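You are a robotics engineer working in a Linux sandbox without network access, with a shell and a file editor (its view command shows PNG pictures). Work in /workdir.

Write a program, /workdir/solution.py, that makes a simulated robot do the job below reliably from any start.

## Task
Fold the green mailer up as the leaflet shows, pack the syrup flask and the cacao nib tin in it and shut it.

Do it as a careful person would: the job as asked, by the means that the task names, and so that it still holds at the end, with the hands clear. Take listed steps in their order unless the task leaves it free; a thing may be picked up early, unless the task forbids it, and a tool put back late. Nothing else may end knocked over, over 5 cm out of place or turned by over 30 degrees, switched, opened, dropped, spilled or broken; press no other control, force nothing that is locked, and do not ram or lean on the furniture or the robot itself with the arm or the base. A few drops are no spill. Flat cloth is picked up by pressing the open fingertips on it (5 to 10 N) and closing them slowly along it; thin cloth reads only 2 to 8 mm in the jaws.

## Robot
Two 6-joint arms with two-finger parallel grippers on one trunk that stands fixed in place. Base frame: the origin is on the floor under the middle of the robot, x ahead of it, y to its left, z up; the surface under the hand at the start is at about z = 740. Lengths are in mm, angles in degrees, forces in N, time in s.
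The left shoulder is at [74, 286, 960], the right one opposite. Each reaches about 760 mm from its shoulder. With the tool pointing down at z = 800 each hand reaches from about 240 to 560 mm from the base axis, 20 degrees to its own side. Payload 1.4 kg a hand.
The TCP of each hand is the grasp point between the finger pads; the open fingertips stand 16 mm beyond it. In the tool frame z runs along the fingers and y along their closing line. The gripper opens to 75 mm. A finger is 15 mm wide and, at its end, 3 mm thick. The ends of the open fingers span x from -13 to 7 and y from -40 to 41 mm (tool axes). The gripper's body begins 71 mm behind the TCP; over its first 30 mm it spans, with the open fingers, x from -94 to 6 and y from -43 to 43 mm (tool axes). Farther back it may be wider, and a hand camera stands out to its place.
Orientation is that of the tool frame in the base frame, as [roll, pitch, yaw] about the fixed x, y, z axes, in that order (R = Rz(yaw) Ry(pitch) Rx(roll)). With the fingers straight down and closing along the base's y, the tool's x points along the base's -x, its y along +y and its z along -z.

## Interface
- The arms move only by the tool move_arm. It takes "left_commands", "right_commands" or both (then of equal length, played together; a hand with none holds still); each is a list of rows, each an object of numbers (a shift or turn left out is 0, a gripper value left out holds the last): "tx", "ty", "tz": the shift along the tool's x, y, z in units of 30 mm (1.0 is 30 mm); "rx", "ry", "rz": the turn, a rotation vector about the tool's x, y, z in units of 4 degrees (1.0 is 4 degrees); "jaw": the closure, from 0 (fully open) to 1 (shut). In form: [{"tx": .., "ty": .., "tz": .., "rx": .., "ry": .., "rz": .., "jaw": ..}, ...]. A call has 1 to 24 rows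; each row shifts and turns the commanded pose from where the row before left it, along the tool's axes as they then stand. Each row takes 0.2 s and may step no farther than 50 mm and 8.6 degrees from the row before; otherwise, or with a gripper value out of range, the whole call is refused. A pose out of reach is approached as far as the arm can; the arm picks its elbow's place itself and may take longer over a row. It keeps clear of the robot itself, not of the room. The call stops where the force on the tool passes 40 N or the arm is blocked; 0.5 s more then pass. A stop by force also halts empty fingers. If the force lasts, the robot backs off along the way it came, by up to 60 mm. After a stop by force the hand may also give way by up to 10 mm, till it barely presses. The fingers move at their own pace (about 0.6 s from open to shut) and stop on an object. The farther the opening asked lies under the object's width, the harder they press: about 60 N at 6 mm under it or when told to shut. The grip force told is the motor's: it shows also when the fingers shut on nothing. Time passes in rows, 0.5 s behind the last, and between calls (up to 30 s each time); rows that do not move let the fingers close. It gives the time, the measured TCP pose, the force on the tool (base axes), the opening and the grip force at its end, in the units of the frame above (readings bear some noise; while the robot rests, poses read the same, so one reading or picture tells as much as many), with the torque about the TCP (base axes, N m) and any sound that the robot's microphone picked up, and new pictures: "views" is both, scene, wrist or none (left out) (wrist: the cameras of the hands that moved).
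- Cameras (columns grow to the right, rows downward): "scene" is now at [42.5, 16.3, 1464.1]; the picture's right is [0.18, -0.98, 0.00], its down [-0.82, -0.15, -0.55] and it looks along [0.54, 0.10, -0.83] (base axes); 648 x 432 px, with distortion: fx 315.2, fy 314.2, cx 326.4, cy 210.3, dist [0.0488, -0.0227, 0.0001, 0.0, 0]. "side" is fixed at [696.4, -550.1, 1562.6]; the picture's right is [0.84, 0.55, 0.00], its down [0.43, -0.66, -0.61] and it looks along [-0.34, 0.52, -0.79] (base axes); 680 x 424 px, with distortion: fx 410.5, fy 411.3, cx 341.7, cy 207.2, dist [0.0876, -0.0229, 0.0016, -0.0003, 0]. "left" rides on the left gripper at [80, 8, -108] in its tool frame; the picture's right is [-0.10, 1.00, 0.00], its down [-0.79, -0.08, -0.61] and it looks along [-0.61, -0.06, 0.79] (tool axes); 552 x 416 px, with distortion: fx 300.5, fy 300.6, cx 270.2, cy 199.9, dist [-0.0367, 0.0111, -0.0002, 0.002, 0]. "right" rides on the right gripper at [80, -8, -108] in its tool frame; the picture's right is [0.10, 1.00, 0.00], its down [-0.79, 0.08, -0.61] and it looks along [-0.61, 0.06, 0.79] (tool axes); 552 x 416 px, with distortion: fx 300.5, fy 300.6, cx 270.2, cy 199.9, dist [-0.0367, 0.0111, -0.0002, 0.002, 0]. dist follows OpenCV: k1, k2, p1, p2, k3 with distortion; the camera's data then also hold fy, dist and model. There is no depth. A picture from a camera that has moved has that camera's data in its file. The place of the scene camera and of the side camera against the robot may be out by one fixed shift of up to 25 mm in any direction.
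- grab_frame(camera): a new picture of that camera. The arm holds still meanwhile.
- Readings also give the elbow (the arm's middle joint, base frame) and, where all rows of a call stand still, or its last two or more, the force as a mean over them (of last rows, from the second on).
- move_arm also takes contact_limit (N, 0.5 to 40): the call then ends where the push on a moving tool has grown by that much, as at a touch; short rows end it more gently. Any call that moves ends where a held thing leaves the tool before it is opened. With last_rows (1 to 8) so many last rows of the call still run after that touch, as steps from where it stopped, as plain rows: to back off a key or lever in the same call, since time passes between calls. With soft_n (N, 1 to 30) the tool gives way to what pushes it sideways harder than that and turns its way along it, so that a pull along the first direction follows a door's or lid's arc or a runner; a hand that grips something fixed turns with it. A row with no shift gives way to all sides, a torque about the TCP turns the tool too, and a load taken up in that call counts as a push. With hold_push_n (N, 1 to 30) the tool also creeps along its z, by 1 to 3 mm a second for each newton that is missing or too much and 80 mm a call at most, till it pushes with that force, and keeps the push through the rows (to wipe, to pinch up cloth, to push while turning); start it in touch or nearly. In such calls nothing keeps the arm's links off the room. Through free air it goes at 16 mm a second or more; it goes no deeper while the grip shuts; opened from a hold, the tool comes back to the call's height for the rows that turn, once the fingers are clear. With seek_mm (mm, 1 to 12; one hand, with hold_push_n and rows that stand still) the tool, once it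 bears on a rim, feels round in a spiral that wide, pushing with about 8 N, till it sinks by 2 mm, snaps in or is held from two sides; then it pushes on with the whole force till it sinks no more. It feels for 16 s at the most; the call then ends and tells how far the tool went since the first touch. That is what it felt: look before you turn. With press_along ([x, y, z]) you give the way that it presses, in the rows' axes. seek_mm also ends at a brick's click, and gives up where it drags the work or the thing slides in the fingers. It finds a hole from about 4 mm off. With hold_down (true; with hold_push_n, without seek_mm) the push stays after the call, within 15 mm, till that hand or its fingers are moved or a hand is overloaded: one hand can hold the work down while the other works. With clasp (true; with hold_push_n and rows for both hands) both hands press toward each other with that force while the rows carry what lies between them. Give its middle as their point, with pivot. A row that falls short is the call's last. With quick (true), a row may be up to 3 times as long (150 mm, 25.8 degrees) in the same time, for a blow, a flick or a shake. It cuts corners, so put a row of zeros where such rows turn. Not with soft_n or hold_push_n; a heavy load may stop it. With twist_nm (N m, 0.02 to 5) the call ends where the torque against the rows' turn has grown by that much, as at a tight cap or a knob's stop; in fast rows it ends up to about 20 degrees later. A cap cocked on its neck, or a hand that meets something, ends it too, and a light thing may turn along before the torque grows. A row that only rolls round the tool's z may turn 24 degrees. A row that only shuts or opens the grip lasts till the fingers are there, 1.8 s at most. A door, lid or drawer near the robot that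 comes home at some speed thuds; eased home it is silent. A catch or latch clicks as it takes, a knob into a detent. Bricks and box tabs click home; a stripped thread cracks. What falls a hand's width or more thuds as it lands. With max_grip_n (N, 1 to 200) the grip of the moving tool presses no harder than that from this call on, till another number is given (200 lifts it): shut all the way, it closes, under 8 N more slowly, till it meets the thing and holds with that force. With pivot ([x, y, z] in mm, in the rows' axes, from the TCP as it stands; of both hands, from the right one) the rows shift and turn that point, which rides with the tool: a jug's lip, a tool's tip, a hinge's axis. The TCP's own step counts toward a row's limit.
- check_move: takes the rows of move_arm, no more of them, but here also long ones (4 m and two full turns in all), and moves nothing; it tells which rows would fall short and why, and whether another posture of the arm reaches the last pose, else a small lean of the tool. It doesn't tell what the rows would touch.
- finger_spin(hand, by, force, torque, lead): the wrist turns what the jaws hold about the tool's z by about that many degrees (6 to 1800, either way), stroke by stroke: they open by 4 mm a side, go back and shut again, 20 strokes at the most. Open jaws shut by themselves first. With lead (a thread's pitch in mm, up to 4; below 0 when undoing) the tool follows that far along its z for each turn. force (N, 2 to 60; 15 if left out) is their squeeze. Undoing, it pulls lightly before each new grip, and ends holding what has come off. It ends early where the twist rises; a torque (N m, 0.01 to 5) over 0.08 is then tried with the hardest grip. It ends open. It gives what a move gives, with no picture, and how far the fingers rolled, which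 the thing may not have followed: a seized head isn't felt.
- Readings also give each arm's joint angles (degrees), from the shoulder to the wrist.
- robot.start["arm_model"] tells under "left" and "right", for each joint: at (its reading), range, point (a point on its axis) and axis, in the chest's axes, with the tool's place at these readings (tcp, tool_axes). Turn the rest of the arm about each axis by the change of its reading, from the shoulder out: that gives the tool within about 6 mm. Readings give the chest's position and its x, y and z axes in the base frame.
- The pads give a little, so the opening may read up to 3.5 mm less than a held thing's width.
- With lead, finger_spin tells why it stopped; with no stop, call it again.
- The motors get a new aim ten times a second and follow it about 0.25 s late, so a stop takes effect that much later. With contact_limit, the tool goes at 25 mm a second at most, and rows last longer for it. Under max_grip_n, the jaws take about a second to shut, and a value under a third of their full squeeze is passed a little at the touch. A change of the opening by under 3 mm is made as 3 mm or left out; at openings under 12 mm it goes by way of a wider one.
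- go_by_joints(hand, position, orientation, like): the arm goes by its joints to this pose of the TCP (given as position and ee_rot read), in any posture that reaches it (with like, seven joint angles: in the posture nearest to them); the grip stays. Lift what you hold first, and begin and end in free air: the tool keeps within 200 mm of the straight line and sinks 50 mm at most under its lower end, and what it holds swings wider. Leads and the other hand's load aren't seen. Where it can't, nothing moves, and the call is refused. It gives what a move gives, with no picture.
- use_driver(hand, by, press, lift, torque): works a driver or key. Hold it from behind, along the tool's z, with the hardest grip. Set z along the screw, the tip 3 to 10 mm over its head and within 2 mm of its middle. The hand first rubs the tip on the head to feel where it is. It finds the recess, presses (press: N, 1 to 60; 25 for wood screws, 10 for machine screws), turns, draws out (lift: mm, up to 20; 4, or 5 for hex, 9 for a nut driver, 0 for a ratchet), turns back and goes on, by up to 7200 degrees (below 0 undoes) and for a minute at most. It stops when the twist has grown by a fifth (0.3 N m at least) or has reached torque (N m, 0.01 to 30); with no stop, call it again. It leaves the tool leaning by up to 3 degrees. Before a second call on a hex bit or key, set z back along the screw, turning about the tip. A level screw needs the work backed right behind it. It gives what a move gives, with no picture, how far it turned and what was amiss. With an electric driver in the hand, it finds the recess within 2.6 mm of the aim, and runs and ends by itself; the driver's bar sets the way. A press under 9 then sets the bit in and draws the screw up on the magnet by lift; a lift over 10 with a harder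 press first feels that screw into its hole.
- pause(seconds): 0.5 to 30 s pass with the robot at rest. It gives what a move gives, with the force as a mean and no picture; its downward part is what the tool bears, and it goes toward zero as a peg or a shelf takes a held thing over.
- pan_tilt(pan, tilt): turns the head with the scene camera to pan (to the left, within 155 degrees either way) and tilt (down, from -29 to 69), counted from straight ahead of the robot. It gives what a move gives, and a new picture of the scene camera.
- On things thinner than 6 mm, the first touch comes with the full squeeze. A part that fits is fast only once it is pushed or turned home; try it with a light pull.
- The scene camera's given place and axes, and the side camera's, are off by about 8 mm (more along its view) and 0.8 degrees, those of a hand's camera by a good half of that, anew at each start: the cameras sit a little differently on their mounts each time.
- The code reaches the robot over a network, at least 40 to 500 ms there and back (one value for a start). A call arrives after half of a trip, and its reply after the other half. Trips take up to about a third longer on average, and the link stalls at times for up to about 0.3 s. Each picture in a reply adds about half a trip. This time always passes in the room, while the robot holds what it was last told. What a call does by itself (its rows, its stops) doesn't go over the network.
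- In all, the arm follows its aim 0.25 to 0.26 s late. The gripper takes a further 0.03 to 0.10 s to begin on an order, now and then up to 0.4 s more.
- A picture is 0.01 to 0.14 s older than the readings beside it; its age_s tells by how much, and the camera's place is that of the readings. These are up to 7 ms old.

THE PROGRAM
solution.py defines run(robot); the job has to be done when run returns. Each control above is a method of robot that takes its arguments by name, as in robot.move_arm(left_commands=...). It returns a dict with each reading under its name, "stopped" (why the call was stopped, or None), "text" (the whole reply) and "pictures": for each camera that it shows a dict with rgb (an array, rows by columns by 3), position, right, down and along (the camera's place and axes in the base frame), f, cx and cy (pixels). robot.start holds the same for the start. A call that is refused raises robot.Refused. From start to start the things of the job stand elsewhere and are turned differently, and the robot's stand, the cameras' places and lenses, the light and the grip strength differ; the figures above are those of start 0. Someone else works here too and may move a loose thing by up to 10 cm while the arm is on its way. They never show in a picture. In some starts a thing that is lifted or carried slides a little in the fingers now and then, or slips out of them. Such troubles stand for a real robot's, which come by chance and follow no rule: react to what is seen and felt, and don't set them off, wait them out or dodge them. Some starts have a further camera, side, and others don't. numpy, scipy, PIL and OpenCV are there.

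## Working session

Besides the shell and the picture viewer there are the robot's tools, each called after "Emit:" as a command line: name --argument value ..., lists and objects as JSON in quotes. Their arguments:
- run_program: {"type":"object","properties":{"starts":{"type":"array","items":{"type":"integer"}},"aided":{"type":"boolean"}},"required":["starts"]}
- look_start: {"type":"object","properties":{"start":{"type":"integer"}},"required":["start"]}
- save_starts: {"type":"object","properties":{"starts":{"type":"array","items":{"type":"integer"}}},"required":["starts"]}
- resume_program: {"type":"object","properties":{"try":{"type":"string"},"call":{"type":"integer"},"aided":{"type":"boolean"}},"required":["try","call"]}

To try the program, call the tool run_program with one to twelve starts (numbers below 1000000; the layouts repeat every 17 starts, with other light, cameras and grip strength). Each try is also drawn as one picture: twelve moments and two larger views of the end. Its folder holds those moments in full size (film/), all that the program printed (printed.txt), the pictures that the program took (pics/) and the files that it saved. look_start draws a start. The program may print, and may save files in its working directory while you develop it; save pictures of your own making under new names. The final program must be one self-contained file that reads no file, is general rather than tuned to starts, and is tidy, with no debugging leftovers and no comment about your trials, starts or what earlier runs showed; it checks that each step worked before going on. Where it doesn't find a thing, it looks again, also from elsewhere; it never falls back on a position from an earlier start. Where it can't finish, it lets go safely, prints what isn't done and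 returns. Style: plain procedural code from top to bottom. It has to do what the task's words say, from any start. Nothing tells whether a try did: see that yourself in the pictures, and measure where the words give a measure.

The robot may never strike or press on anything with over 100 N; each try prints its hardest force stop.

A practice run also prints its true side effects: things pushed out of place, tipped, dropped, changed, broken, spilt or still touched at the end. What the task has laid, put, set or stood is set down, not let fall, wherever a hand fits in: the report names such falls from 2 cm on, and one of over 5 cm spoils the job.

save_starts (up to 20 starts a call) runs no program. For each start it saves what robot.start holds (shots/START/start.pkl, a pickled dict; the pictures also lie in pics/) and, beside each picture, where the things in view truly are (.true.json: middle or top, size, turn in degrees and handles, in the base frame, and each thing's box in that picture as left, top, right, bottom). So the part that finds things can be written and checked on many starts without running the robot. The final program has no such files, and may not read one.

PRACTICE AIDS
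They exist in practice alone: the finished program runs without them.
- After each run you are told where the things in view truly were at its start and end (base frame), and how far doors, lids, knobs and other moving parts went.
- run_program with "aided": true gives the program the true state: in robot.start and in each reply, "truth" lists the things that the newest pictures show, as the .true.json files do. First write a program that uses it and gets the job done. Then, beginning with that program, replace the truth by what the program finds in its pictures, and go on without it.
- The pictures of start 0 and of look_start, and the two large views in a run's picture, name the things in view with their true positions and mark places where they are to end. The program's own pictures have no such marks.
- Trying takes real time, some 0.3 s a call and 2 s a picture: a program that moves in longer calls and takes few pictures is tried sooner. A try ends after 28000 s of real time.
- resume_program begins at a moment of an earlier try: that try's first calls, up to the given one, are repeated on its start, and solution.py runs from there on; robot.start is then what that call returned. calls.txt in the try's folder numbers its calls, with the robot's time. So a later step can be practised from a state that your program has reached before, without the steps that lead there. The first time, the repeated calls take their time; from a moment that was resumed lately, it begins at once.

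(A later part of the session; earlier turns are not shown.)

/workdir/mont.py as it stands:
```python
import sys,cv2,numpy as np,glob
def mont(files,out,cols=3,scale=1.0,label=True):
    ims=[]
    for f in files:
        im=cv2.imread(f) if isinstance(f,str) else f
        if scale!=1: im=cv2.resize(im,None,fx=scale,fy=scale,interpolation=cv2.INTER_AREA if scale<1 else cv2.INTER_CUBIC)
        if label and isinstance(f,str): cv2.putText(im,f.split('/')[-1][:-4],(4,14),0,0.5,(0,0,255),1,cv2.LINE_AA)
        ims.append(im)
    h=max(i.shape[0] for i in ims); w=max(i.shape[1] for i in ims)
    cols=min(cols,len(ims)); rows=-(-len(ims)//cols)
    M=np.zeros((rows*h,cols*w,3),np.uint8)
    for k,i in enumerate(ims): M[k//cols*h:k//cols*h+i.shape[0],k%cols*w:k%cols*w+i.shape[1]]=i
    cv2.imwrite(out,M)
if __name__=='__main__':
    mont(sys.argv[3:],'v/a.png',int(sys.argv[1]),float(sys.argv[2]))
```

```bash
cd /workdir; cat core.py
```

```text
from collections import namedtuple

import cv2
import numpy as np
from scipy.optimize import least_squares
from scipy.spatial.transform import Rotation

HANDS = ('left', 'right')
TABLE = 740.0
CARD = 2.8
S = {}


# ---------------------------------------------------------------- geometry

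def vec(*a):
    return np.array(a, float)


def norm(v):
    return float(np.linalg.norm(v))


def unit(v):
    return np.asarray(v, float) / norm(v)


def rv(v):
    return cv2.Rodrigues(np.radians(np.asarray(v, float)))[0]


def rlog(R):
    return Rotation.from_matrix(R).as_rotvec(degrees=True)


def rot(axis, angle):
    a = np.radians(np.asarray(angle, float))
    i, j = (axis + 1) % 3, (axis + 2) % 3
    R = np.zeros(a.shape + (3, 3))
    R[..., axis, axis] = 1
    R[..., i, i] = R[..., j, j] = np.cos(a)
    R[..., j, i] = np.sin(a)
    R[..., i, j] = -np.sin(a)
    return R


def frame(z, x):
    z = unit(z)
    x = unit(np.asarray(x, float) - z * (z @ x))
    return np.column_stack([x, np.cross(z, x), z])


def compose(a, b):
    return a[0] + a[1] @ b[0], a[1] @ b[1]


def invert(a):
    return -a[1].T @ a[0], a[1].T


def blend(a, b, f):
    return a[0] + (b[0] - a[0]) * f, a[1] @ rv(rlog(a[1].T @ b[1]) * f)


# ---------------------------------------------------------------- arms

DOWN = frame([0, 0, -1], vec(-1, 0, 0))
TIP = vec(44, 0, 182.3)
LIMITS = np.array([[-148, 173], [-88, 118], [2, 175], [-88, 88], [2, 178], [-118, 118]], float)
STIFFNESS = vec(80, 80, 80, 10, 10, 10)
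# place and turn of a working point of the hand, the force and moment (N, N mm) that it exerts there,
# and that point from the fingertips
Spot = namedtuple('Spot', 'p R push point')
# joint offsets, sag per N m, shift of the arm's foot, shift and turn of its camera
ARM_MEAN = vec(0, 0, 0, 0, 0, 0, 0, .05, .3, .7, .5, 0, 0, 0, 0, 0, 0, 0, 0, 0, 0)
ARM_SPREAD = vec(1, 1, 2, 3, 3, 3, .01, .15, .3, .8, .8, .01, 7, 4, 3, 5, 5, 5, .4, .4, .4)


def side(hand):
    return 1 if hand == 'left' else -1


def other(hand):
    return 'right' if hand == 'left' else 'left'


def spot(pose, push=(0, 0, 0), point=(0, 0, 0), twist=(0, 0, 0)):
    return Spot(vec(*pose[0]), pose[1], vec(*push, *twist), vec(*point))


def chain(hand, q):
    """Fingertip poses, joint places and joint axes for rows of joint angles."""
    s = side(hand)
    q = np.atleast_2d(q)
    links = [[60, 300 * s, 960], [20, 0, 0], [0, 0, 264], [-60, 0, 245], [0, 0, -74], [0, 0, 0]]
    signs = vec(-s, 1, 1, 1, s, s)
    angles = (q - [0, 0, 0, 180, 90, 0]) * signs
    p, R, places, axes = np.zeros((len(q), 3)), np.tile(np.eye(3), (len(q), 1, 1)), [], []
    for k, axis in enumerate((2, 1, 1, 1, 0, 2)):
        p = p + R @ vec(*links[k])
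        R = R @ rot(axis, angles[:, k])
        places.append(p)
        axes.append(R[:, :, axis] * signs[k])
    R = R @ DOWN
    return p + R @ TIP, R, np.stack(places, 1), np.stack(axes, 1)


def ik(hand, pose):
    """Joint angles for a fingertip pose, and their margin to the limits."""
    s = side(hand)
    w = pose[0] - pose[1] @ TIP - [60, s * 300, 960]
    heading = np.degrees(np.arctan2(w[1], w[0]))
    M = rot(2, -heading) @ pose[1] @ DOWN.T
    pitch = np.arctan2(M[0, 2], M[2, 2])
    swing = np.degrees(np.arcsin(np.clip(-M[1, 2], -1, 1)))
    roll = np.degrees(np.arctan2(M[1, 0], M[1, 1]))
    r, z = np.hypot(w[0], w[1]) - 20 + 74 * np.sin(pitch), w[2] + 74 * np.cos(pitch)
    fore, d = np.hypot(60, 245), np.hypot(r, z)
    bend = np.arccos(np.clip((d * d - 264 ** 2 - fore ** 2) / (528 * fore), -1, 1))
    upper = np.degrees(np.arctan2(r, z) - np.arctan2(fore * np.sin(bend), 264 + fore * np.cos(bend)))
    elbow = np.degrees(bend + np.arctan2(60, 245))
    q = vec(-s * heading, upper, elbow, np.degrees(pitch) + 180 - upper - elbow, 90 + s * swing, s * roll)
    return q, min((q - LIMITS[:, 0]).min(), (LIMITS[:, 1] - q).min(), (264 + fore - d) / 2)


def true_poses(hand, q, x):
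    """Where the fingertips really are at the joint readings q, given the arm's errors x."""
    _, R, O, A = chain(hand, q)
    load = np.zeros((len(O), 6))
    masses = [(1.2, (O[:, 1] + O[:, 2]) / 2, 2), (1.0, (O[:, 2] + O[:, 3]) / 2, 3),
              (.45, .3 * O[:, 3] + .7 * O[:, 4], 4), (1.1, O[:, 4] + R @ vec(5, 0, 55), 6)]
    for mass, place, k in masses:
        load[:, :k] += (np.cross(place[:, None] - O, [0, 0, -.00981 * mass]) * A).sum(-1)[:, :k]
    p, R, _, _ = chain(hand, q + x[:6] + x[6:12] * load)
    return p + x[12:15], R


def corrected(hand, pose, bend=0):
    """The true pose at a pose as read; bend is a further turn of the joints."""
    q = ik(hand, pose)[0]
    p0, R0, _, _ = chain(hand, q)
    p, R = true_poses(hand, q + bend, S['arm'][hand])
    return pose[0] + p[0] - p0[0], R[0] @ R0[0].T @ pose[1]


def commanded(hand, goal):
    """What to command so that the soft arm gets to a spot and pushes there as the spot says."""
    pose = goal.p - goal.R @ goal.point, goal.R
    guess = pose[0], rv(rlog(pose[1]))
    for _ in range(4):
        p, R = corrected(hand, guess)
        guess = guess[0] + pose[0] - p, guess[1] @ rv(rlog(R.T @ pose[1]))
    q = ik(hand, guess)[0]
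    p0, R0, O, A = chain(hand, q)
    torque = ((np.cross(goal.p - O[0], goal.push[:3]) + goal.push[3:]) * A[0]).sum(1) / 1000
    p, R, _, _ = chain(hand, q + torque * (np.degrees(1 / STIFFNESS) + S['arm'][hand][6:12]))
    return guess[0] + p[0] - p0[0], R[0] @ R0[0].T @ guess[1]


def reading(hand, reply=None):
    reply = reply or S['reply']
    R = Rotation.from_euler('xyz', reply[hand + '_ee_rot'], degrees=True).as_matrix()
    return vec(*reply[hand + '_position']) + 16 * R[:, 2], R


def tip(hand):
    """The true pose of the fingertips, with what the load bends beyond the motors."""
    pose = reading(hand)
    torque = STIFFNESS * np.radians(ik(hand, pose)[0] - ik(hand, S['command'][hand])[0])
    return corrected(hand, pose, torque * S['arm'][hand][6:12])


def here(hand):
    """The spot where the hand's working point is."""
    p, R = tip(hand)
    point = S['aim'][hand].point
    return Spot(p + R @ point, R, np.zeros(6), point)


def force(hand):
    return vec(*S['reply'][hand + '_ft_force'])


def rest_at_reading(hand):
    S['command'][hand] = reading(hand)
    S['aim'][hand] = here(hand)


def begin(robot):
    S.update(robot=robot, reply=robot.start, arm={h: ARM_MEAN.copy() for h in HANDS}, command={})
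    S['aim'] = {h: Spot(None, None, None, np.zeros(3)) for h in HANDS}
    for h in HANDS:
        rest_at_reading(h)


def between(a, b, f):
    return Spot(*blend(a, b, f), a.push + (b.push - a.push) * f, a.point + (b.point - a.point) * f)


def rows_for(hand, spots):
    rows, (p, R) = [], S['command'][hand]
    for goal in spots:
        q, Q = commanded(hand, goal)
        step = np.r_[R.T @ (q - 16 * Q[:, 2] - p + 16 * R[:, 2]) / 30, rlog(R.T @ Q) / 4]
        rows.append(dict(zip(('tx', 'ty', 'tz', 'rx', 'ry', 'rz'), step.tolist())))
        p, R = q, Q
    return rows, (p, R)


def move(step=35.0, gap=None, gradual=False, rest=0, **options):
    """Take one hand or both through lists of spots, in step; False if the call ended early."""
    paths = {h: options.pop(h) for h in HANDS if h in options}
    paths = {h: [S['aim'][h]] + (path if isinstance(path, list) else [path]) for h, path in paths.items()}
    legs = max(len(path) for path in paths.values())
    spots = {h: [] for h in paths}
    for k in range(1, legs):
        ends = {h: (path + path[-1:] * legs)[k - 1:k + 1] for h, path in paths.items()}
        n = 1
        for h, (a, b) in ends.items():
            c, d = commanded(h, a), commanded(h, b)
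            n = max(n, norm(b.p - a.p) / step, norm(d[0] - c[0]) / max(step, 15), norm(rlog(c[1].T @ d[1])) / 7)
        for h, (a, b) in ends.items():
            spots[h] += [between(a, b, f) for f in np.linspace(0, 1, int(np.ceil(n)) + 1)[1:]]
    spots = {h: path + path[-1:] * rest for h, path in spots.items()}
    count = max(len(path) for path in spots.values())
    began = {h: S['reply'][h + '_opening'] for h in spots}
    for first in range(0, count, 24):
        arguments = {k: v for k, v in options.items() if k != 'views' or first + 24 >= count}
        for h, path in spots.items():
            rows, S['command'][h] = rows_for(h, path[first:first + 24])
            opening = gap.get(h) if isinstance(gap, dict) else gap
            if opening is not None:
                for k, row in enumerate(rows, first + 1):
                    share = min(1, k / (count - rest)) if gradual else 1
                    row['jaw'] = float(np.clip(1 - (began[h] + (opening - began[h]) * share) / 75, 0, 1))
            arguments[h + '_commands'], S['aim'][h] = rows, path[first:first + 24][-1]
        S['reply'] = reply = S['robot'].move_arm(**arguments)
        if reply['stopped'] or 'as far as the arm can' in reply['text']:
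            for h in paths:
                rest_at_reading(h)
            return False
    return True


# ---------------------------------------------------------------- cameras

def camera_pose(picture):
    u, _, v = np.linalg.svd(np.column_stack([picture['right'], picture['down'], picture['along']]))
    return vec(*picture['position']), u @ v


def project(picture, pose, points):
    Y = (np.asarray(points, float) - pose[0]) @ pose[1]
    z = np.maximum(Y[..., 2], 5)
    x, y = Y[..., 0] / z, Y[..., 1] / z
    k1, k2, p1, p2, k3 = picture.get('dist', np.zeros(5))
    r = np.minimum(x * x + y * y, 2.5)
    g = 1 + r * (k1 + r * (k2 + r * k3))
    return np.stack([picture['f'] * (x * g + 2 * p1 * x * y + p2 * (r + 2 * x * x)) + picture['cx'],
                     picture.get('fy', picture['f']) * (y * g + p1 * (r + 2 * y * y) + 2 * p2 * x * y)
                     + picture['cy']], -1)


def sample(image, uv):
    return cv2.remap(image, np.float32(uv[..., 0]), np.float32(uv[..., 1]), cv2.INTER_LINEAR)


def mount(hand, x):
    p, R = S['mount'][hand]
    return p + x[15:18], rv(x[18:21]) @ R


HALF = np.array([(0, -114.6), (7, -117.5), (10, -124.6), (93, -124.6), (93, -122.5), (120, -121), (143, -108),
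                 (143, -62), (140, -58.8), (93, -58.8), (93, -57.2), (163.5, -57.2), (163.5, -53.2), (235.7, -50.8),
                 (235.7, 50.8), (163.5, 53.2), (163.5, 57.2), (93, 57.2), (93, 58.8), (140, 58.8), (143, 62),
                 (143, 108), (120, 121), (93, 122.5), (83, 127), (100, 131.7), (112.5, 138.3), (125, 148.7),
                 (135, 161), (142.5, 174), (142.5, 207.5), (83, 229), (83, 236), (77.7, 236), (77.7, 279),
                 (75.5, 288), (69, 295), (60, 297.3), (0, 297.3)], float)
OUTLINE = np.vstack([HALF, HALF[-2:0:-1] * [-1, 1]])


def rim(polygon, step=4.0):
    """Points along an anticlockwise polygon, and their outward normals."""
    points, normals = [], []
    for a, b in zip(polygon, np.roll(polygon, -1, 0)):
        n = int(norm(b - a) / step)
        for k in range(n):
            points.append([*(a + (b - a) * (k + .5) / n), 0])
            normals.append(unit([b[1] - a[1], a[0] - b[0], 0]))
    return np.array(points), np.array(normals)


def fit_flat(picture, pose, search=10):
    """The camera's pose against the flat blank, from the blank's outline, with its information matrix."""
    p, R = pose
    image = cv2.GaussianBlur(picture['rgb'].astype(np.float32), (0, 0), .7)
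    red = image[..., 0].copy()
    green = np.float32((image[..., 1] > 1.15 * red) & (image[..., 1] > 40))
    bright = np.float32((red > 100) & (image[..., 1] < 1.1 * red))
    edge, N = rim(OUTLINE)
    soft = cv2.GaussianBlur(green - bright, (0, 0), 3)
    turns = [R @ rv([a, b, 0]) for a in range(-search, search + 1) for b in range(-search, search + 1)]
    scores = [sample(soft, project(picture, (p, Q), np.stack([edge - 4 * N, edge + 4 * N]))) for Q in turns]
    R = turns[np.argmax([np.maximum(v[0], 0) @ np.maximum(-v[1], 0) for v in scores])]
    for reach in (14, 9, 5, 3, 3):
        P = edge + np.outer(((p - edge) * N).sum(1) < 0, [0, 0, CARD])
        uv = project(picture, (p, R), P)
        n = (project(picture, (p, R), P + np.cross([0, 0, 1], N)) - uv)[:, ::-1] * [1, -1]
        n *= (np.sign(((project(picture, (p, R), P + N) - uv) * n).sum(1)) / (np.hypot(*n.T) + 1e-9))[:, None]
        s = np.arange(-reach - 4, reach + 4.1, .5)
        lines = uv[:, None] + s[None, :, None] * n[:, None]
        values = sample(red, lines)
        slope = values[:, 9:-7] - values[:, 7:-9]
        good = slope * (sample(green, lines)[:, :-16] > .9) * (sample(bright, lines)[:, 16:] > .9)
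        i = np.arange(len(P))
        k = np.clip(np.argmax(good * np.exp(-(s[8:-8] / reach) ** 2 / 2), 1), 1, good.shape[1] - 2)
        ok = (good[i, k] > 12) & ((P - p) @ R[:, 2] > 30)
        if ok.sum() < 40:
            return None
        bend = np.minimum(slope[i, k - 1] - 2 * slope[i, k] + slope[i, k + 1], -1e-3)
        offset = s[8:-8][k] + .5 * np.clip(.5 * (slope[i, k - 1] - slope[i, k + 1]) / bend, -1, 1)
        found = uv + offset[:, None] * n

        def misses(x):
            d = project(picture, (p + x[:3], rv(x[3:]) @ R), P[ok]) - found[ok]
            return np.r_[(d * n[ok]).sum(1), x[:3] / 20, x[3:] / 5]

        fit = least_squares(misses, np.zeros(6), loss='cauchy', f_scale=reach / 4)
        p, R = p + fit.x[:3], rv(fit.x[3:]) @ R
    if np.median(abs(fit.fun)) > .7:
        return None
    spread = 2 * np.linalg.inv(fit.jac.T @ fit.jac) + np.diag([.5] * 3 + [.1] * 3) ** 2
    return dict(pose=(p, R), count=int(ok.sum()), weight=np.linalg.cholesky(np.linalg.inv(spread)).T)


def fingertips(hand, reply):
    """Pairs of (point in the fingertip frame, its pixel) for the finger ends in a wrist picture."""
    picture, gap = reply['pictures'][hand], reply[hand + '_opening']
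    pairs = []
    for y in ((-gap / 2 - 1, gap / 2 + 1) if gap > 20 else (0,)):
        point = vec(5.5, y, 0)
        u, v = np.int32(project(picture, S['mount'][hand], point)) - [45, 35]
        patch = cv2.GaussianBlur(picture['rgb'][v:v + 80, u:u + 90, 1].astype(np.float32), (0, 0), .6)
        patch = cv2.resize(patch, None, fx=4, fy=4, interpolation=cv2.INTER_CUBIC)
        dark = np.percentile(patch[-40:], 12)
        level = (dark + np.percentile(patch[:60], 40)) / 2
        for _ in range(2):
            count, labels, stats, _ = cv2.connectedComponentsWithStats(np.uint8(patch < level))
            rooted = [k for k in range(1, count) if stats[k, 1] + stats[k, 3] == len(patch) and stats[k, 1] > 24]
            if not rooted:
                break
            k = max(rooted, key=lambda j: stats[j, 4])
            top = stats[k, 1]
            columns = np.nonzero(labels[top:top + 10] == k)[1]
            above = patch[top - 20:top - 8, int(columns.mean())].mean()
            level = (patch[top + 10:top + 24, int(columns.mean())].mean() + above) / 2
        else:
            if np.ptp(columns) < 56 and above > 1.4 * dark:
                pairs.append((point, vec(u + (columns.mean() + .5) / 4 - .5, v + top / 4 - .5)))
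    return pairs


def box_frame(x):
    return vec(x[0], x[1], TABLE), rot(2, x[2])


def calibrate(views, tips, lenses, guess, spread):
    """Fit both arms' errors and the blank's place to wrist views of the blank and of the fingertips."""
    def unpack(y):
        arms = {h: ARM_MEAN + ARM_SPREAD * y[3 + 21 * k:24 + 21 * k] for k, h in enumerate(HANDS)}
        return guess + spread * y[:3], arms

    def misses(y):
        place, arms = unpack(y)
        out = []
        for h in HANDS:
            m = mount(h, arms[h])
            out += [(project(lenses[h], m, point) - pixel) / .7 for point, pixel in tips[h]]
            if views[h]:
                for view, *pose in zip(views[h], *true_poses(h, np.array([v['q'] for v in views[h]]), arms[h])):
                    p, R = compose(invert(box_frame(place)), compose(pose, m))
                    turn = np.degrees(cv2.Rodrigues(R @ view['pose'][1].T)[0][:, 0])
                    out.append(view['weight'] @ np.r_[p - view['pose'][0], turn])
        r = np.concatenate(out)
        return np.r_[y, r / (1 + r * r / 4) ** .25]

    fit = least_squares(misses, np.zeros(45))
    S['place'], S['arm'] = unpack(fit.x)
    return float(np.sqrt(np.mean(fit.fun[45:] ** 2)))
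```

```bash
cd /workdir; cat box.py dev.py; cat mk.sh dr.sh crop.py last.sh
```

```text
# ---------------------------------------------------------------- the mailer

# each panel's parent, a point of its crease and the way it extends from there, in the flat blank
CREASES = {'fw': ('base', (0, -56.5), (0, -1)), 'bw': ('base', (0, 56.5), (0, 1)),
           'l': ('bw', (0, 125.6), (0, 1)), 'tf': ('l', (0, 235.3), (0, 1))}
for letter, sign in (('r', 1), ('l', -1)):
    for name, parent, x in (('ow', 'base', 93.2), ('wt', letter + 'ow', 162.3), ('iw', letter + 'wt', 169),
                            ('fe', 'fw', 90), ('be', 'bw', 90), ('lw', 'l', 82)):
        CREASES[letter + name] = parent, (sign * x, 0), (sign, 0)


def panel(name, folds):
    """The pose that takes the flat blank to where this panel is, given the angles of the creases."""
    if name == 'base':
        return np.zeros(3), np.eye(3)
    parent, point, way = CREASES[name]
    point, R = vec(*point, CARD / 2), rv(np.cross([*way, 0], [0, 0, 1]) * folds.get(name, 0))
    return compose(panel(parent, folds), (point - R @ point, R))


def on(name, folds, point):
    p, R = panel(name, folds)
    return p + R @ vec(*point)


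def ori(hand, yaw=0, out=0, back=0):
    """Fingers down in the mailer's axes: yaw 0 has the camera to the front, 90 to the hand's own side;
    the hand leans out to that side and back toward the robot."""
    s = side(hand)
    return rv([back, -s * out, 0]) @ rot(2, 90 - s * yaw) @ DOWN


def at(p, R, push=(0, 0, 0), point=(0, 0, 0), twist=(0, 0, 0)):
    """A spot given in the mailer's axes."""
    axes = S['box'][1]
    return spot(compose(S['box'], (vec(*p), R)), axes @ vec(*push), point, axes @ vec(*twist))


def local(pose):
    return compose(invert(S['box']), pose)

import pickle,time
T0=time.time()
np.set_printoptions(precision=1, suppress=True, linewidth=200)
LOG=[]
def log(*a):
    LOG.append(' '.join(str(x) for x in a)); open('out.txt','w').write('\n'.join(LOG)+'\n')
def show(tag,*hands):
    r=S['reply']
    extra=[l for l in r['text'].split('\n') if not l.startswith(('t:','left_','right_','chest','head','left joints','right joints'))]
    log(tag,'t',r['t'],*[f"| {h[0]} {local(here(h))[0]} lag {local(S['aim'][h])[0]-local(here(h))[0]} F {S['box'][1].T@force(h)} o {r[h+'_opening']:.0f}" for h in hands],'|',angles(),*[e[-110:] for e in extra])
def angles():
    T=S['reply'].get('truth',[]); o=[]
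    for t in T:
        if 'now' in t and abs(t['now'])>1.5: o.append(''.join(w[0] for w in t['name'].split()[2:])+'=%.0f'%t['now']) if S.setdefault('seen',{}).get(t['name'],0)!=round(t['now']) else 0; S['seen'][t['name']]=round(t['now'])
    for t in T:
        if t['name']=='green mailer': o.append('box(%d,%d,%d,%d,t%d)'%(*t['centre'],t['yaw'],t['tilt']))
    return ' '.join(sorted(o))
def ang(n):
    for t in S['reply'].get('truth',[]):
        if 'now' in t and ''.join(w[0] for w in t['name'].split()[2:])==n: return t['now']
def snap(*cams):
    for c in cams:
        r=S['robot'].grab_frame(camera=c); S['reply']={**S['reply'],**{k:r[k] for k in ('truth','pictures') if k in r}}
def plain(x):
    if isinstance(x,np.ndarray): return np.round(x,6).tolist()
    if isinstance(x,dict): return {k:plain(v) for k,v in x.items()}
    if isinstance(x,(list,tuple)): return [plain(v) for v in x]
    if isinstance(x,np.generic): return x.item()
    return x
def mark(name):
    open(name+'.state','w').write(repr(plain({k:S[k] for k in S if k not in ('robot','reply')}))); log('MARK',name,'t',S['reply']['t'],'calls',len(REC))
REC=[]
class Spy:
    def __init__(s,r): s.r=r; s.start=r.start
    def __getattr__(s,n):
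        f=getattr(s.r,n)
        def g(**k):
            o=f(**k)
            REC.append((n,{a:b for a,b in k.items() if 'commands' not in a},dict(S['command']),{a:b for a,b in o.items() if a!='pictures'},repr(plain({k:S[k] for k in S if k not in ('robot','reply')}))))
            pickle.dump(REC,open('rec.pkl','wb'))
            return o
        return g
def unplain(v):
    if isinstance(v,dict): return {k:unplain(x) for k,x in v.items()}
    if not isinstance(v,list) or not v: return v
    try: a=np.array(v,float)
    except ValueError: return tuple(unplain(x) for x in v)
    return Rotation.from_matrix(a).as_matrix() if a.shape==(3,3) and abs(np.linalg.det(a)-1)<.01 else a
def restore(robot,st):
    begin(Spy(robot)); S.update(unplain(st))
    if 'box' not in S: S['box']=box_frame(S['place'])
    S.setdefault('folds',{})
    for h in HANDS:
        a=S['aim'][h]; S['aim'][h]=Spot(a[0],a[1],np.r_[a[2],0,0,0][:6],a[3]) if 'aim' in st else spot(corrected(h,S['command'][h]))
def truth_place(r):
    d={t['name']:t for t in r['truth']}; P=lambda n:np.array(d['green mailer '+n]['centre'][:2])
    v=sum(P('right '+n)-P('left '+n) for n in('inner wall','wall top','outer wall','front ear','back ear') if 'green mailer right '+n in d and 'green mailer left '+n in d)
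    return vec(*d['green mailer']['centre'][:2],np.degrees(np.arctan2(v[1],v[0])))
def park(h): return spot((vec(280,330*side(h),940),DOWN))
class Stop(Exception): pass
def go(tag=None,**k):
    hands=[h for h in HANDS if h in k]; ok=move(**k)
    if tag or not ok: show(tag or 'FAIL',*hands)
    if not ok: raise Stop
def run(robot):
    try: main(robot)
    except Stop: log('stopped')
def A(*n): return [ang(k) for k in n]
def dry(): return globals().get('DRY')
def true_place(guess):
    if dry(): S['place']=np.array(guess,float)
    else: snap('scene'); S['place']=truth_place(S['reply'])
    S['box']=box_frame(S['place'])

def true_box(guess):
    if dry(): S['place']=np.array(guess,float)
    else:
        snap('scene'); t=[t for t in S['reply']['truth'] if t['name']=='green mailer']
        if t: S['place']=vec(*t[0]['centre'][:2],t[0]['yaw'])
    S['box']=box_frame(S['place'])
def tilted(edge,y,yaw,angle):
    R=rot(2,yaw)@rot(0,-angle); return vec(*edge)-R@vec(0,y,0),R
def pad(h,lean,roll=0,yaw=0):
    s=side(h); return rot(2,s*yaw)@rot(1,-s*lean)@rot(0,roll)@ori(h)
def finger(R,way,gap,x=0,up=0):
    """the tip of the finger that lies toward way"""
    return x,np.sign(R[:,1]@vec(*way))*gap/2,-up
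def near(tag,h,goal,tol=3,tries=3,mask=(1,1,1),**k):
    """move, then shift the command by what is missing"""
    path=goal if isinstance(goal,list) else [goal]; goal=path[-1]; go(**{h:path},**k); bias=np.zeros(3); B=S['box'][1]; n=0
    for n in range(tries):
        lag=B@(B.T@(goal.p-here(h).p)*mask)
        if norm(lag)<tol or dry(): break
        bias=bias+lag; go(**{h:goal._replace(p=goal.p+bias)})
    log(tag,'t',S['reply']['t'],h[0],local(here(h))[0],'bias',B.T@bias,'F',B.T@force(h),'o%.0f'%S['reply'][h+'_opening'],'|',angles(),*[l for l in S['reply']['text'].split('\n') if 'sound' in l or 'click' in l])
#!/bin/bash
# mk.sh exp.py [statefile]
( cat core.py; [ -f box.py ] && cat box.py; cat dev.py; [ -n "$2" ] && echo "ST=$(cat $2)"; cat $1 ) > solution.py
python3 -m py_compile solution.py
#!/bin/bash
python3 dry.py $1 2>&1 | grep -v '^ *$' | grep -v MARK | cut -c1-170 | awk '/\^/{printf " %s",$0; next}{printf "\n%s",$0}'; echo
"""crop.py run scale cols names... : side/scene pictures cropped round the box"""
import sys,json,cv2,numpy as np,glob
from mont import mont
run,half,cols=sys.argv[1],int(sys.argv[2]),int(sys.argv[3]); out=[]
for n in sys.argv[4:]:
    f=glob.glob('runs/%s_*/pics/%03d_*.png'%(run,int(n)))[0]; im=cv2.imread(f); g=(im[...,1]>1.15*im[...,2].astype(float))&(im[...,1]>1.15*im[...,0].astype(float))&(im[...,1]>35)
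    if 'side' in f or 'scene' in f:
        k,l,st,c=cv2.connectedComponentsWithStats(cv2.dilate(np.uint8(g),np.ones((3,3)))); u,v=c[1+np.argmax(st[1:,4])].astype(int)
        u=min(max(u,half),im.shape[1]-half); v=min(max(v,half),im.shape[0]-half)
        im=im[v-half:v+half,u-half:u+half]
    im=cv2.resize(im,(420,420) if im.shape[0]==im.shape[1] else (420,316),interpolation=cv2.INTER_CUBIC); im=np.uint8(255*(im/255.)**.7)
    im=cv2.copyMakeBorder(im,0,420-im.shape[0],0,0,0); cv2.putText(im,n,(4,16),0,.6,(0,0,255)); out.append(im)
mont(out,'v/a.png',cols)
#!/bin/bash
d=$(ls -d runs/*/ | tail -1); echo $d; cut -c1-${1:-220} ${d}out.txt
```

```bash
cd /workdir; cut -c1-230 runs/041_start1/out.txt; ls runs/041_start1/pics | tail -30 | grep png | tr '\n' ' '; python3 crop.py 041 110 3 353 356 359 362 365 368
```

```text
wing t 476.0 | l [-117.2   58.5  133. ] lag [-0.8 -2.  -4.5] F [-1.1  0.5  0.5] o 52 | r [116.4  60.5 132.3] lag [ 1.6 -4.  -3.8] F [0.9 2.3 0.1] o 49 | box(368,5,741,-90,t0)
pinch t 478.0 | l [-117.6   56.9  132. ] lag [-0.4 -0.4 -3.5] F [-0.9 -0.7  1.4] o 2 | r [117.1  58.4 130.6] lag [ 0.9 -1.9 -2.1] F [ 0.6 -0.4  1.7] o 2 | box(371,4,742,-89,t0)
turn t 482.5 | l [-70.4  25.7 133.2] lag [ 4.2 -1.5 -4.7] F [-2.  -0.5 -1.5] o 2 | r [105.2  30.2 130.2] lag [ 2.2  0.8 -1.7] F [-0.2 -0.7  2.1] o 2 | box(386,5,742,-92,t0) llw=118 rlw=42
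turn t 487.3 | l [-102.    29.4  130.5] lag [ 2.  -4.1 -2. ] F [ 0.3  1.5 -0.6] o 2 | r [ 67.5  26.6 131.4] lag [-1.3 -2.5 -2.9] F [ 2.5 -1.3  0.9] o 2 | box(389,4,742,-92,t0) llw=63 rlw=114
turn t 490.3 | l [-102.    29.4  130.5] lag [ 2.  -4.1 -2. ] F [0.4 1.7 0.5] o 2 | r [ 99.3  29.9 131.4] lag [ 0.7 -4.6 -2.9] F [ 0.9 -1.   3.7] o 2 | box(389,4,742,-91,t0) llw=62 rlw=59
open t 491.7 | l [-101.5   24.7  127.3] lag [1.5 0.7 1.2] F [ 0.1 -0.2  0.2] o 30 | r [ 98.1  29.7 131.8] lag [ 1.9 -4.4 -3.3] F [0.5 0.1 1. ] o 30 | box(389,4,741,-91,t0) llw=60 rlw=58
box(389,4,741,-91,t0)
MARK wings1 t 492.9 calls 10
in t 497.8 | l [-111.8   21.5  133.2] lag [-0.2 -1.6 -0.7] F [-0.3  3.1 -1.3] o 54 | r [111.1  25.1 134.7] lag [ 0.9 -5.2 -2.2] F [0.7 1.7 0.2] o 54 | box(389,4,741,-91,t0) llw=63
push t 499.8 | l [-66.4  12.2 138. ] lag [-7.6  3.7 -5.5] F [-0.6  1.7  0. ] o 54 | r [ 66.1  14.4 139.3] lag [ 7.9  1.5 -6.8] F [ 1.  -0.6  0. ] o 54 | box(390,4,741,-91,t0) l=-2 llw=114 rlw=111
box(390,4,741,-91,t0)
squeeze t 504.3 | l [-44.9  48.8 136.4] lag [ 3.9  4.1 -3.9] F [-3.  -0.7  1.7] o 7 | r [ 44.   49.6 136.7] lag [-3.   3.3 -4.2] F [ 3.9 -2.   1.8] o 8 | box(387,1,741,-89,t0) bw=90 llw=172 rlw=172
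box(387,1,741,-89,t0)
open t 507.4 | l [-79.   14.5 131.3] lag [-1.   1.4  1.2] F [-0.1 -0.3 -0.6] o 54 | r [ 78.1  15.8 129.9] lag [1.9 0.1 2.6] F [ 0.   0.6 -0.2] o 54 | box(389,1,741,-89,t0) llw=103 rlw=104
box(389,1,741,-89,t0) llw=96 rlw=96
MARK wings2 t 508.9 calls 21
tuck t 518.0 | r [ 50.   55.5 218.2] lag [-2.  1. -4.] F [0.  1.6 0.6] o 50 | box(389,1,741,-89,t0)
pinch t 519.6 | r [ 50.6  54.2 214.8] lag [-2.6  2.3 -0.6] F [0.1 0.6 2.3] o 2 | box(389,1,742,-89,t0) tf=2
fold t 522.8 | r [ 46.1  27.4 190.8] lag [ 1.9 -4.3 -4.1] F [ 0.6 -0.8  6.2] o 2 | box(390,1,743,-89,t1) bw=89 rlw=95 tf=81
box(390,1,743,-89,t1) tf=82
back t 525.9 | r [ 51.3  33.7 206.1] lag [-3.3  2.3  1.3] F [ 1.8 -1.5  0.1] o 2 | box(390,3,742,-89,t0) tf=40
open t 527.3 | r [ 49.2  35.1 208.8] lag [-1.2  0.9 -1.5] F [ 0.6 -0.9 -0.8] o 40 | box(390,4,741,-89,t0)
box(390,4,741,-89,t0)
MARK tuck1 t 528.5 calls 33
down t 536.9 r [ 20.8   9.1 160.3] bias [-13.4   1.8  27.4] F [-1.1  2.5  0.7] o64 | box(430,13,741,-85,t0) bw=91 fw=90 l=37 lwt=91 riw=88 tf=48
box(430,13,741,-85,t0)
MARK tuck2 t 536.9 calls 40
wedge t 540.2 | r [ 25.3  -5.9 134.2] lag [-5.3 -2.  16.9] F [-0.4 -1.4  1.6] o 49 | box(433,13,741,-84,t0) l=52 tf=52
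box(433,13,741,-84,t0)
lower t 543.2 | r [ 30.8 -39.5  83.6] lag [-10.8  -3.9  12.5] F [-2.2  3.4  0.9] o 49 | box(431,12,741,-85,t0) l=78 tf=42
box(431,12,741,-85,t0)
MARK above t 543.2 calls 46
in t 548.9 r [ 25.1 -52.8  58.9] bias [-13.7  -2.1  13.6] F [-0.1 -0.9  3.2] o49 | box(430,11,741,-85,t0) l=87 tf=39
box(430,11,741,-85,t0)
MARK in t 548.9 calls 52
let t 552.2 | r [ 30.8 -18.5  77.5] lag [-10.8   8.4  13.5] F [-1.1  0.   0.5] o 75 | box(423,9,741,-88,t0) tf=38
box(423,9,741,-88,t0)
press t 555.2 | r [ 22.9 -14.2  77.4] lag [-2.9  1.  -7.9] F [ 6.2 -3.6 23.6] o 75 | box(424,10,741,-88,t0) bw=90 l=88 tf=14
box(424,10,741,-88,t0) fw=91
off t 558.3 | r [ 21.3 -15.3 134.3] lag [-1.3  2.1  5.2] F [-0.9  1.  -1.8] o 75 | box(429,15,741,-89,t0) bw=91 l=55 tf=30
box(429,15,741,-89,t0)
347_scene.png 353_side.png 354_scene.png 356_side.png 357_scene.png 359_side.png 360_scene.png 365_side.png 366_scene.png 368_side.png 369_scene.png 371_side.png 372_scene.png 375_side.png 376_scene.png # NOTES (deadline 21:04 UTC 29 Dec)
  File "/workdir/crop.py", line 6, in <module>
    f=glob.glob('runs/%s_*/pics/%03d_*.png'%(run,int(n)))[0]; im=cv2.imread(f); g=(im[...,1]>1.15*im[...,2].astype(float))&(im[...,1]>1.15*im[...,0].astype(float))&(im[...,1]>35)
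      ~~~~~~~~~~~~~~~~~~~~~~~~~~~~~~~~~~~~~~~~~~~~~~~~~~~^^^
IndexError: list index out of range
```

View /workdir/v/a.png

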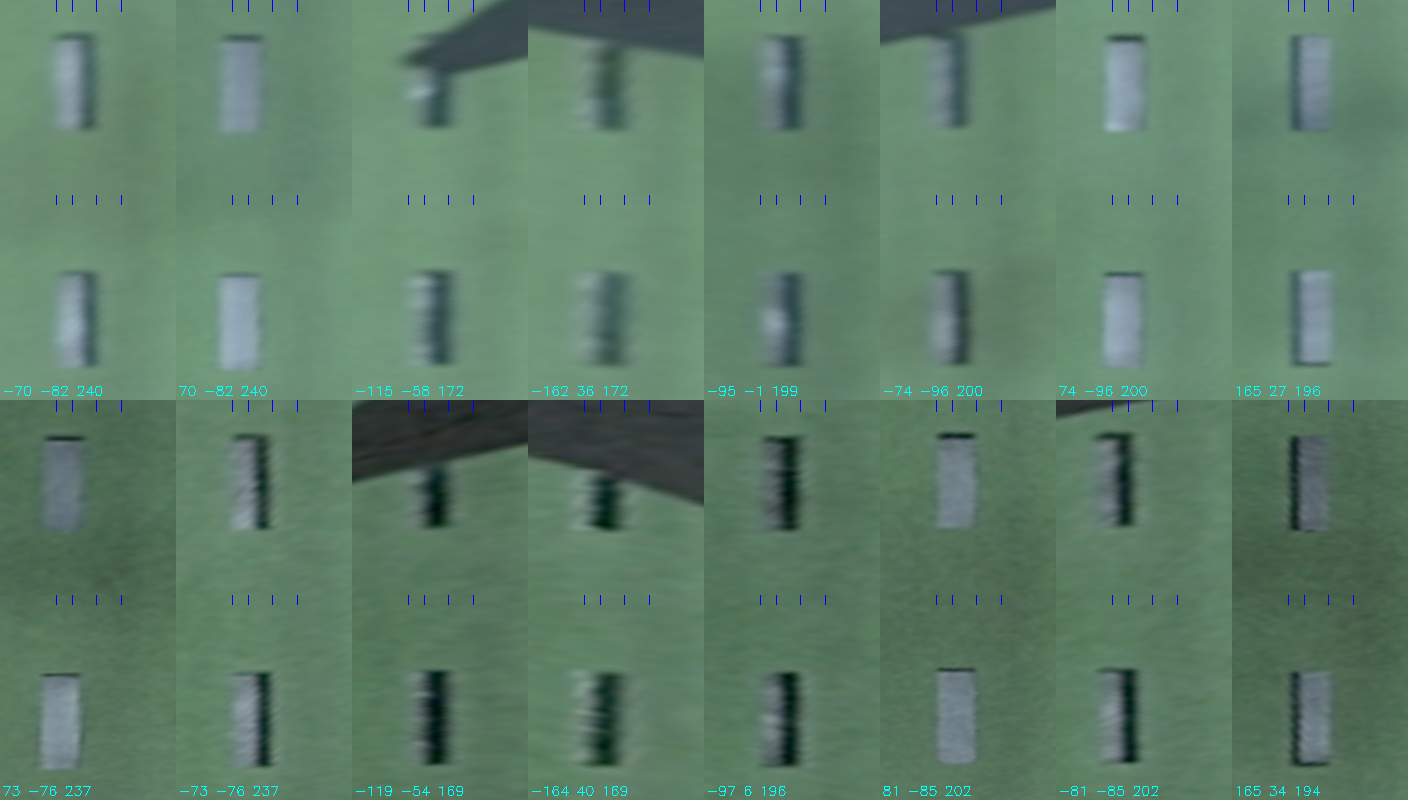

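```bash
cd /workdir; python3 crop.py 041 110 3 353 356 359 365 368 375
```

```text
(no output)
```

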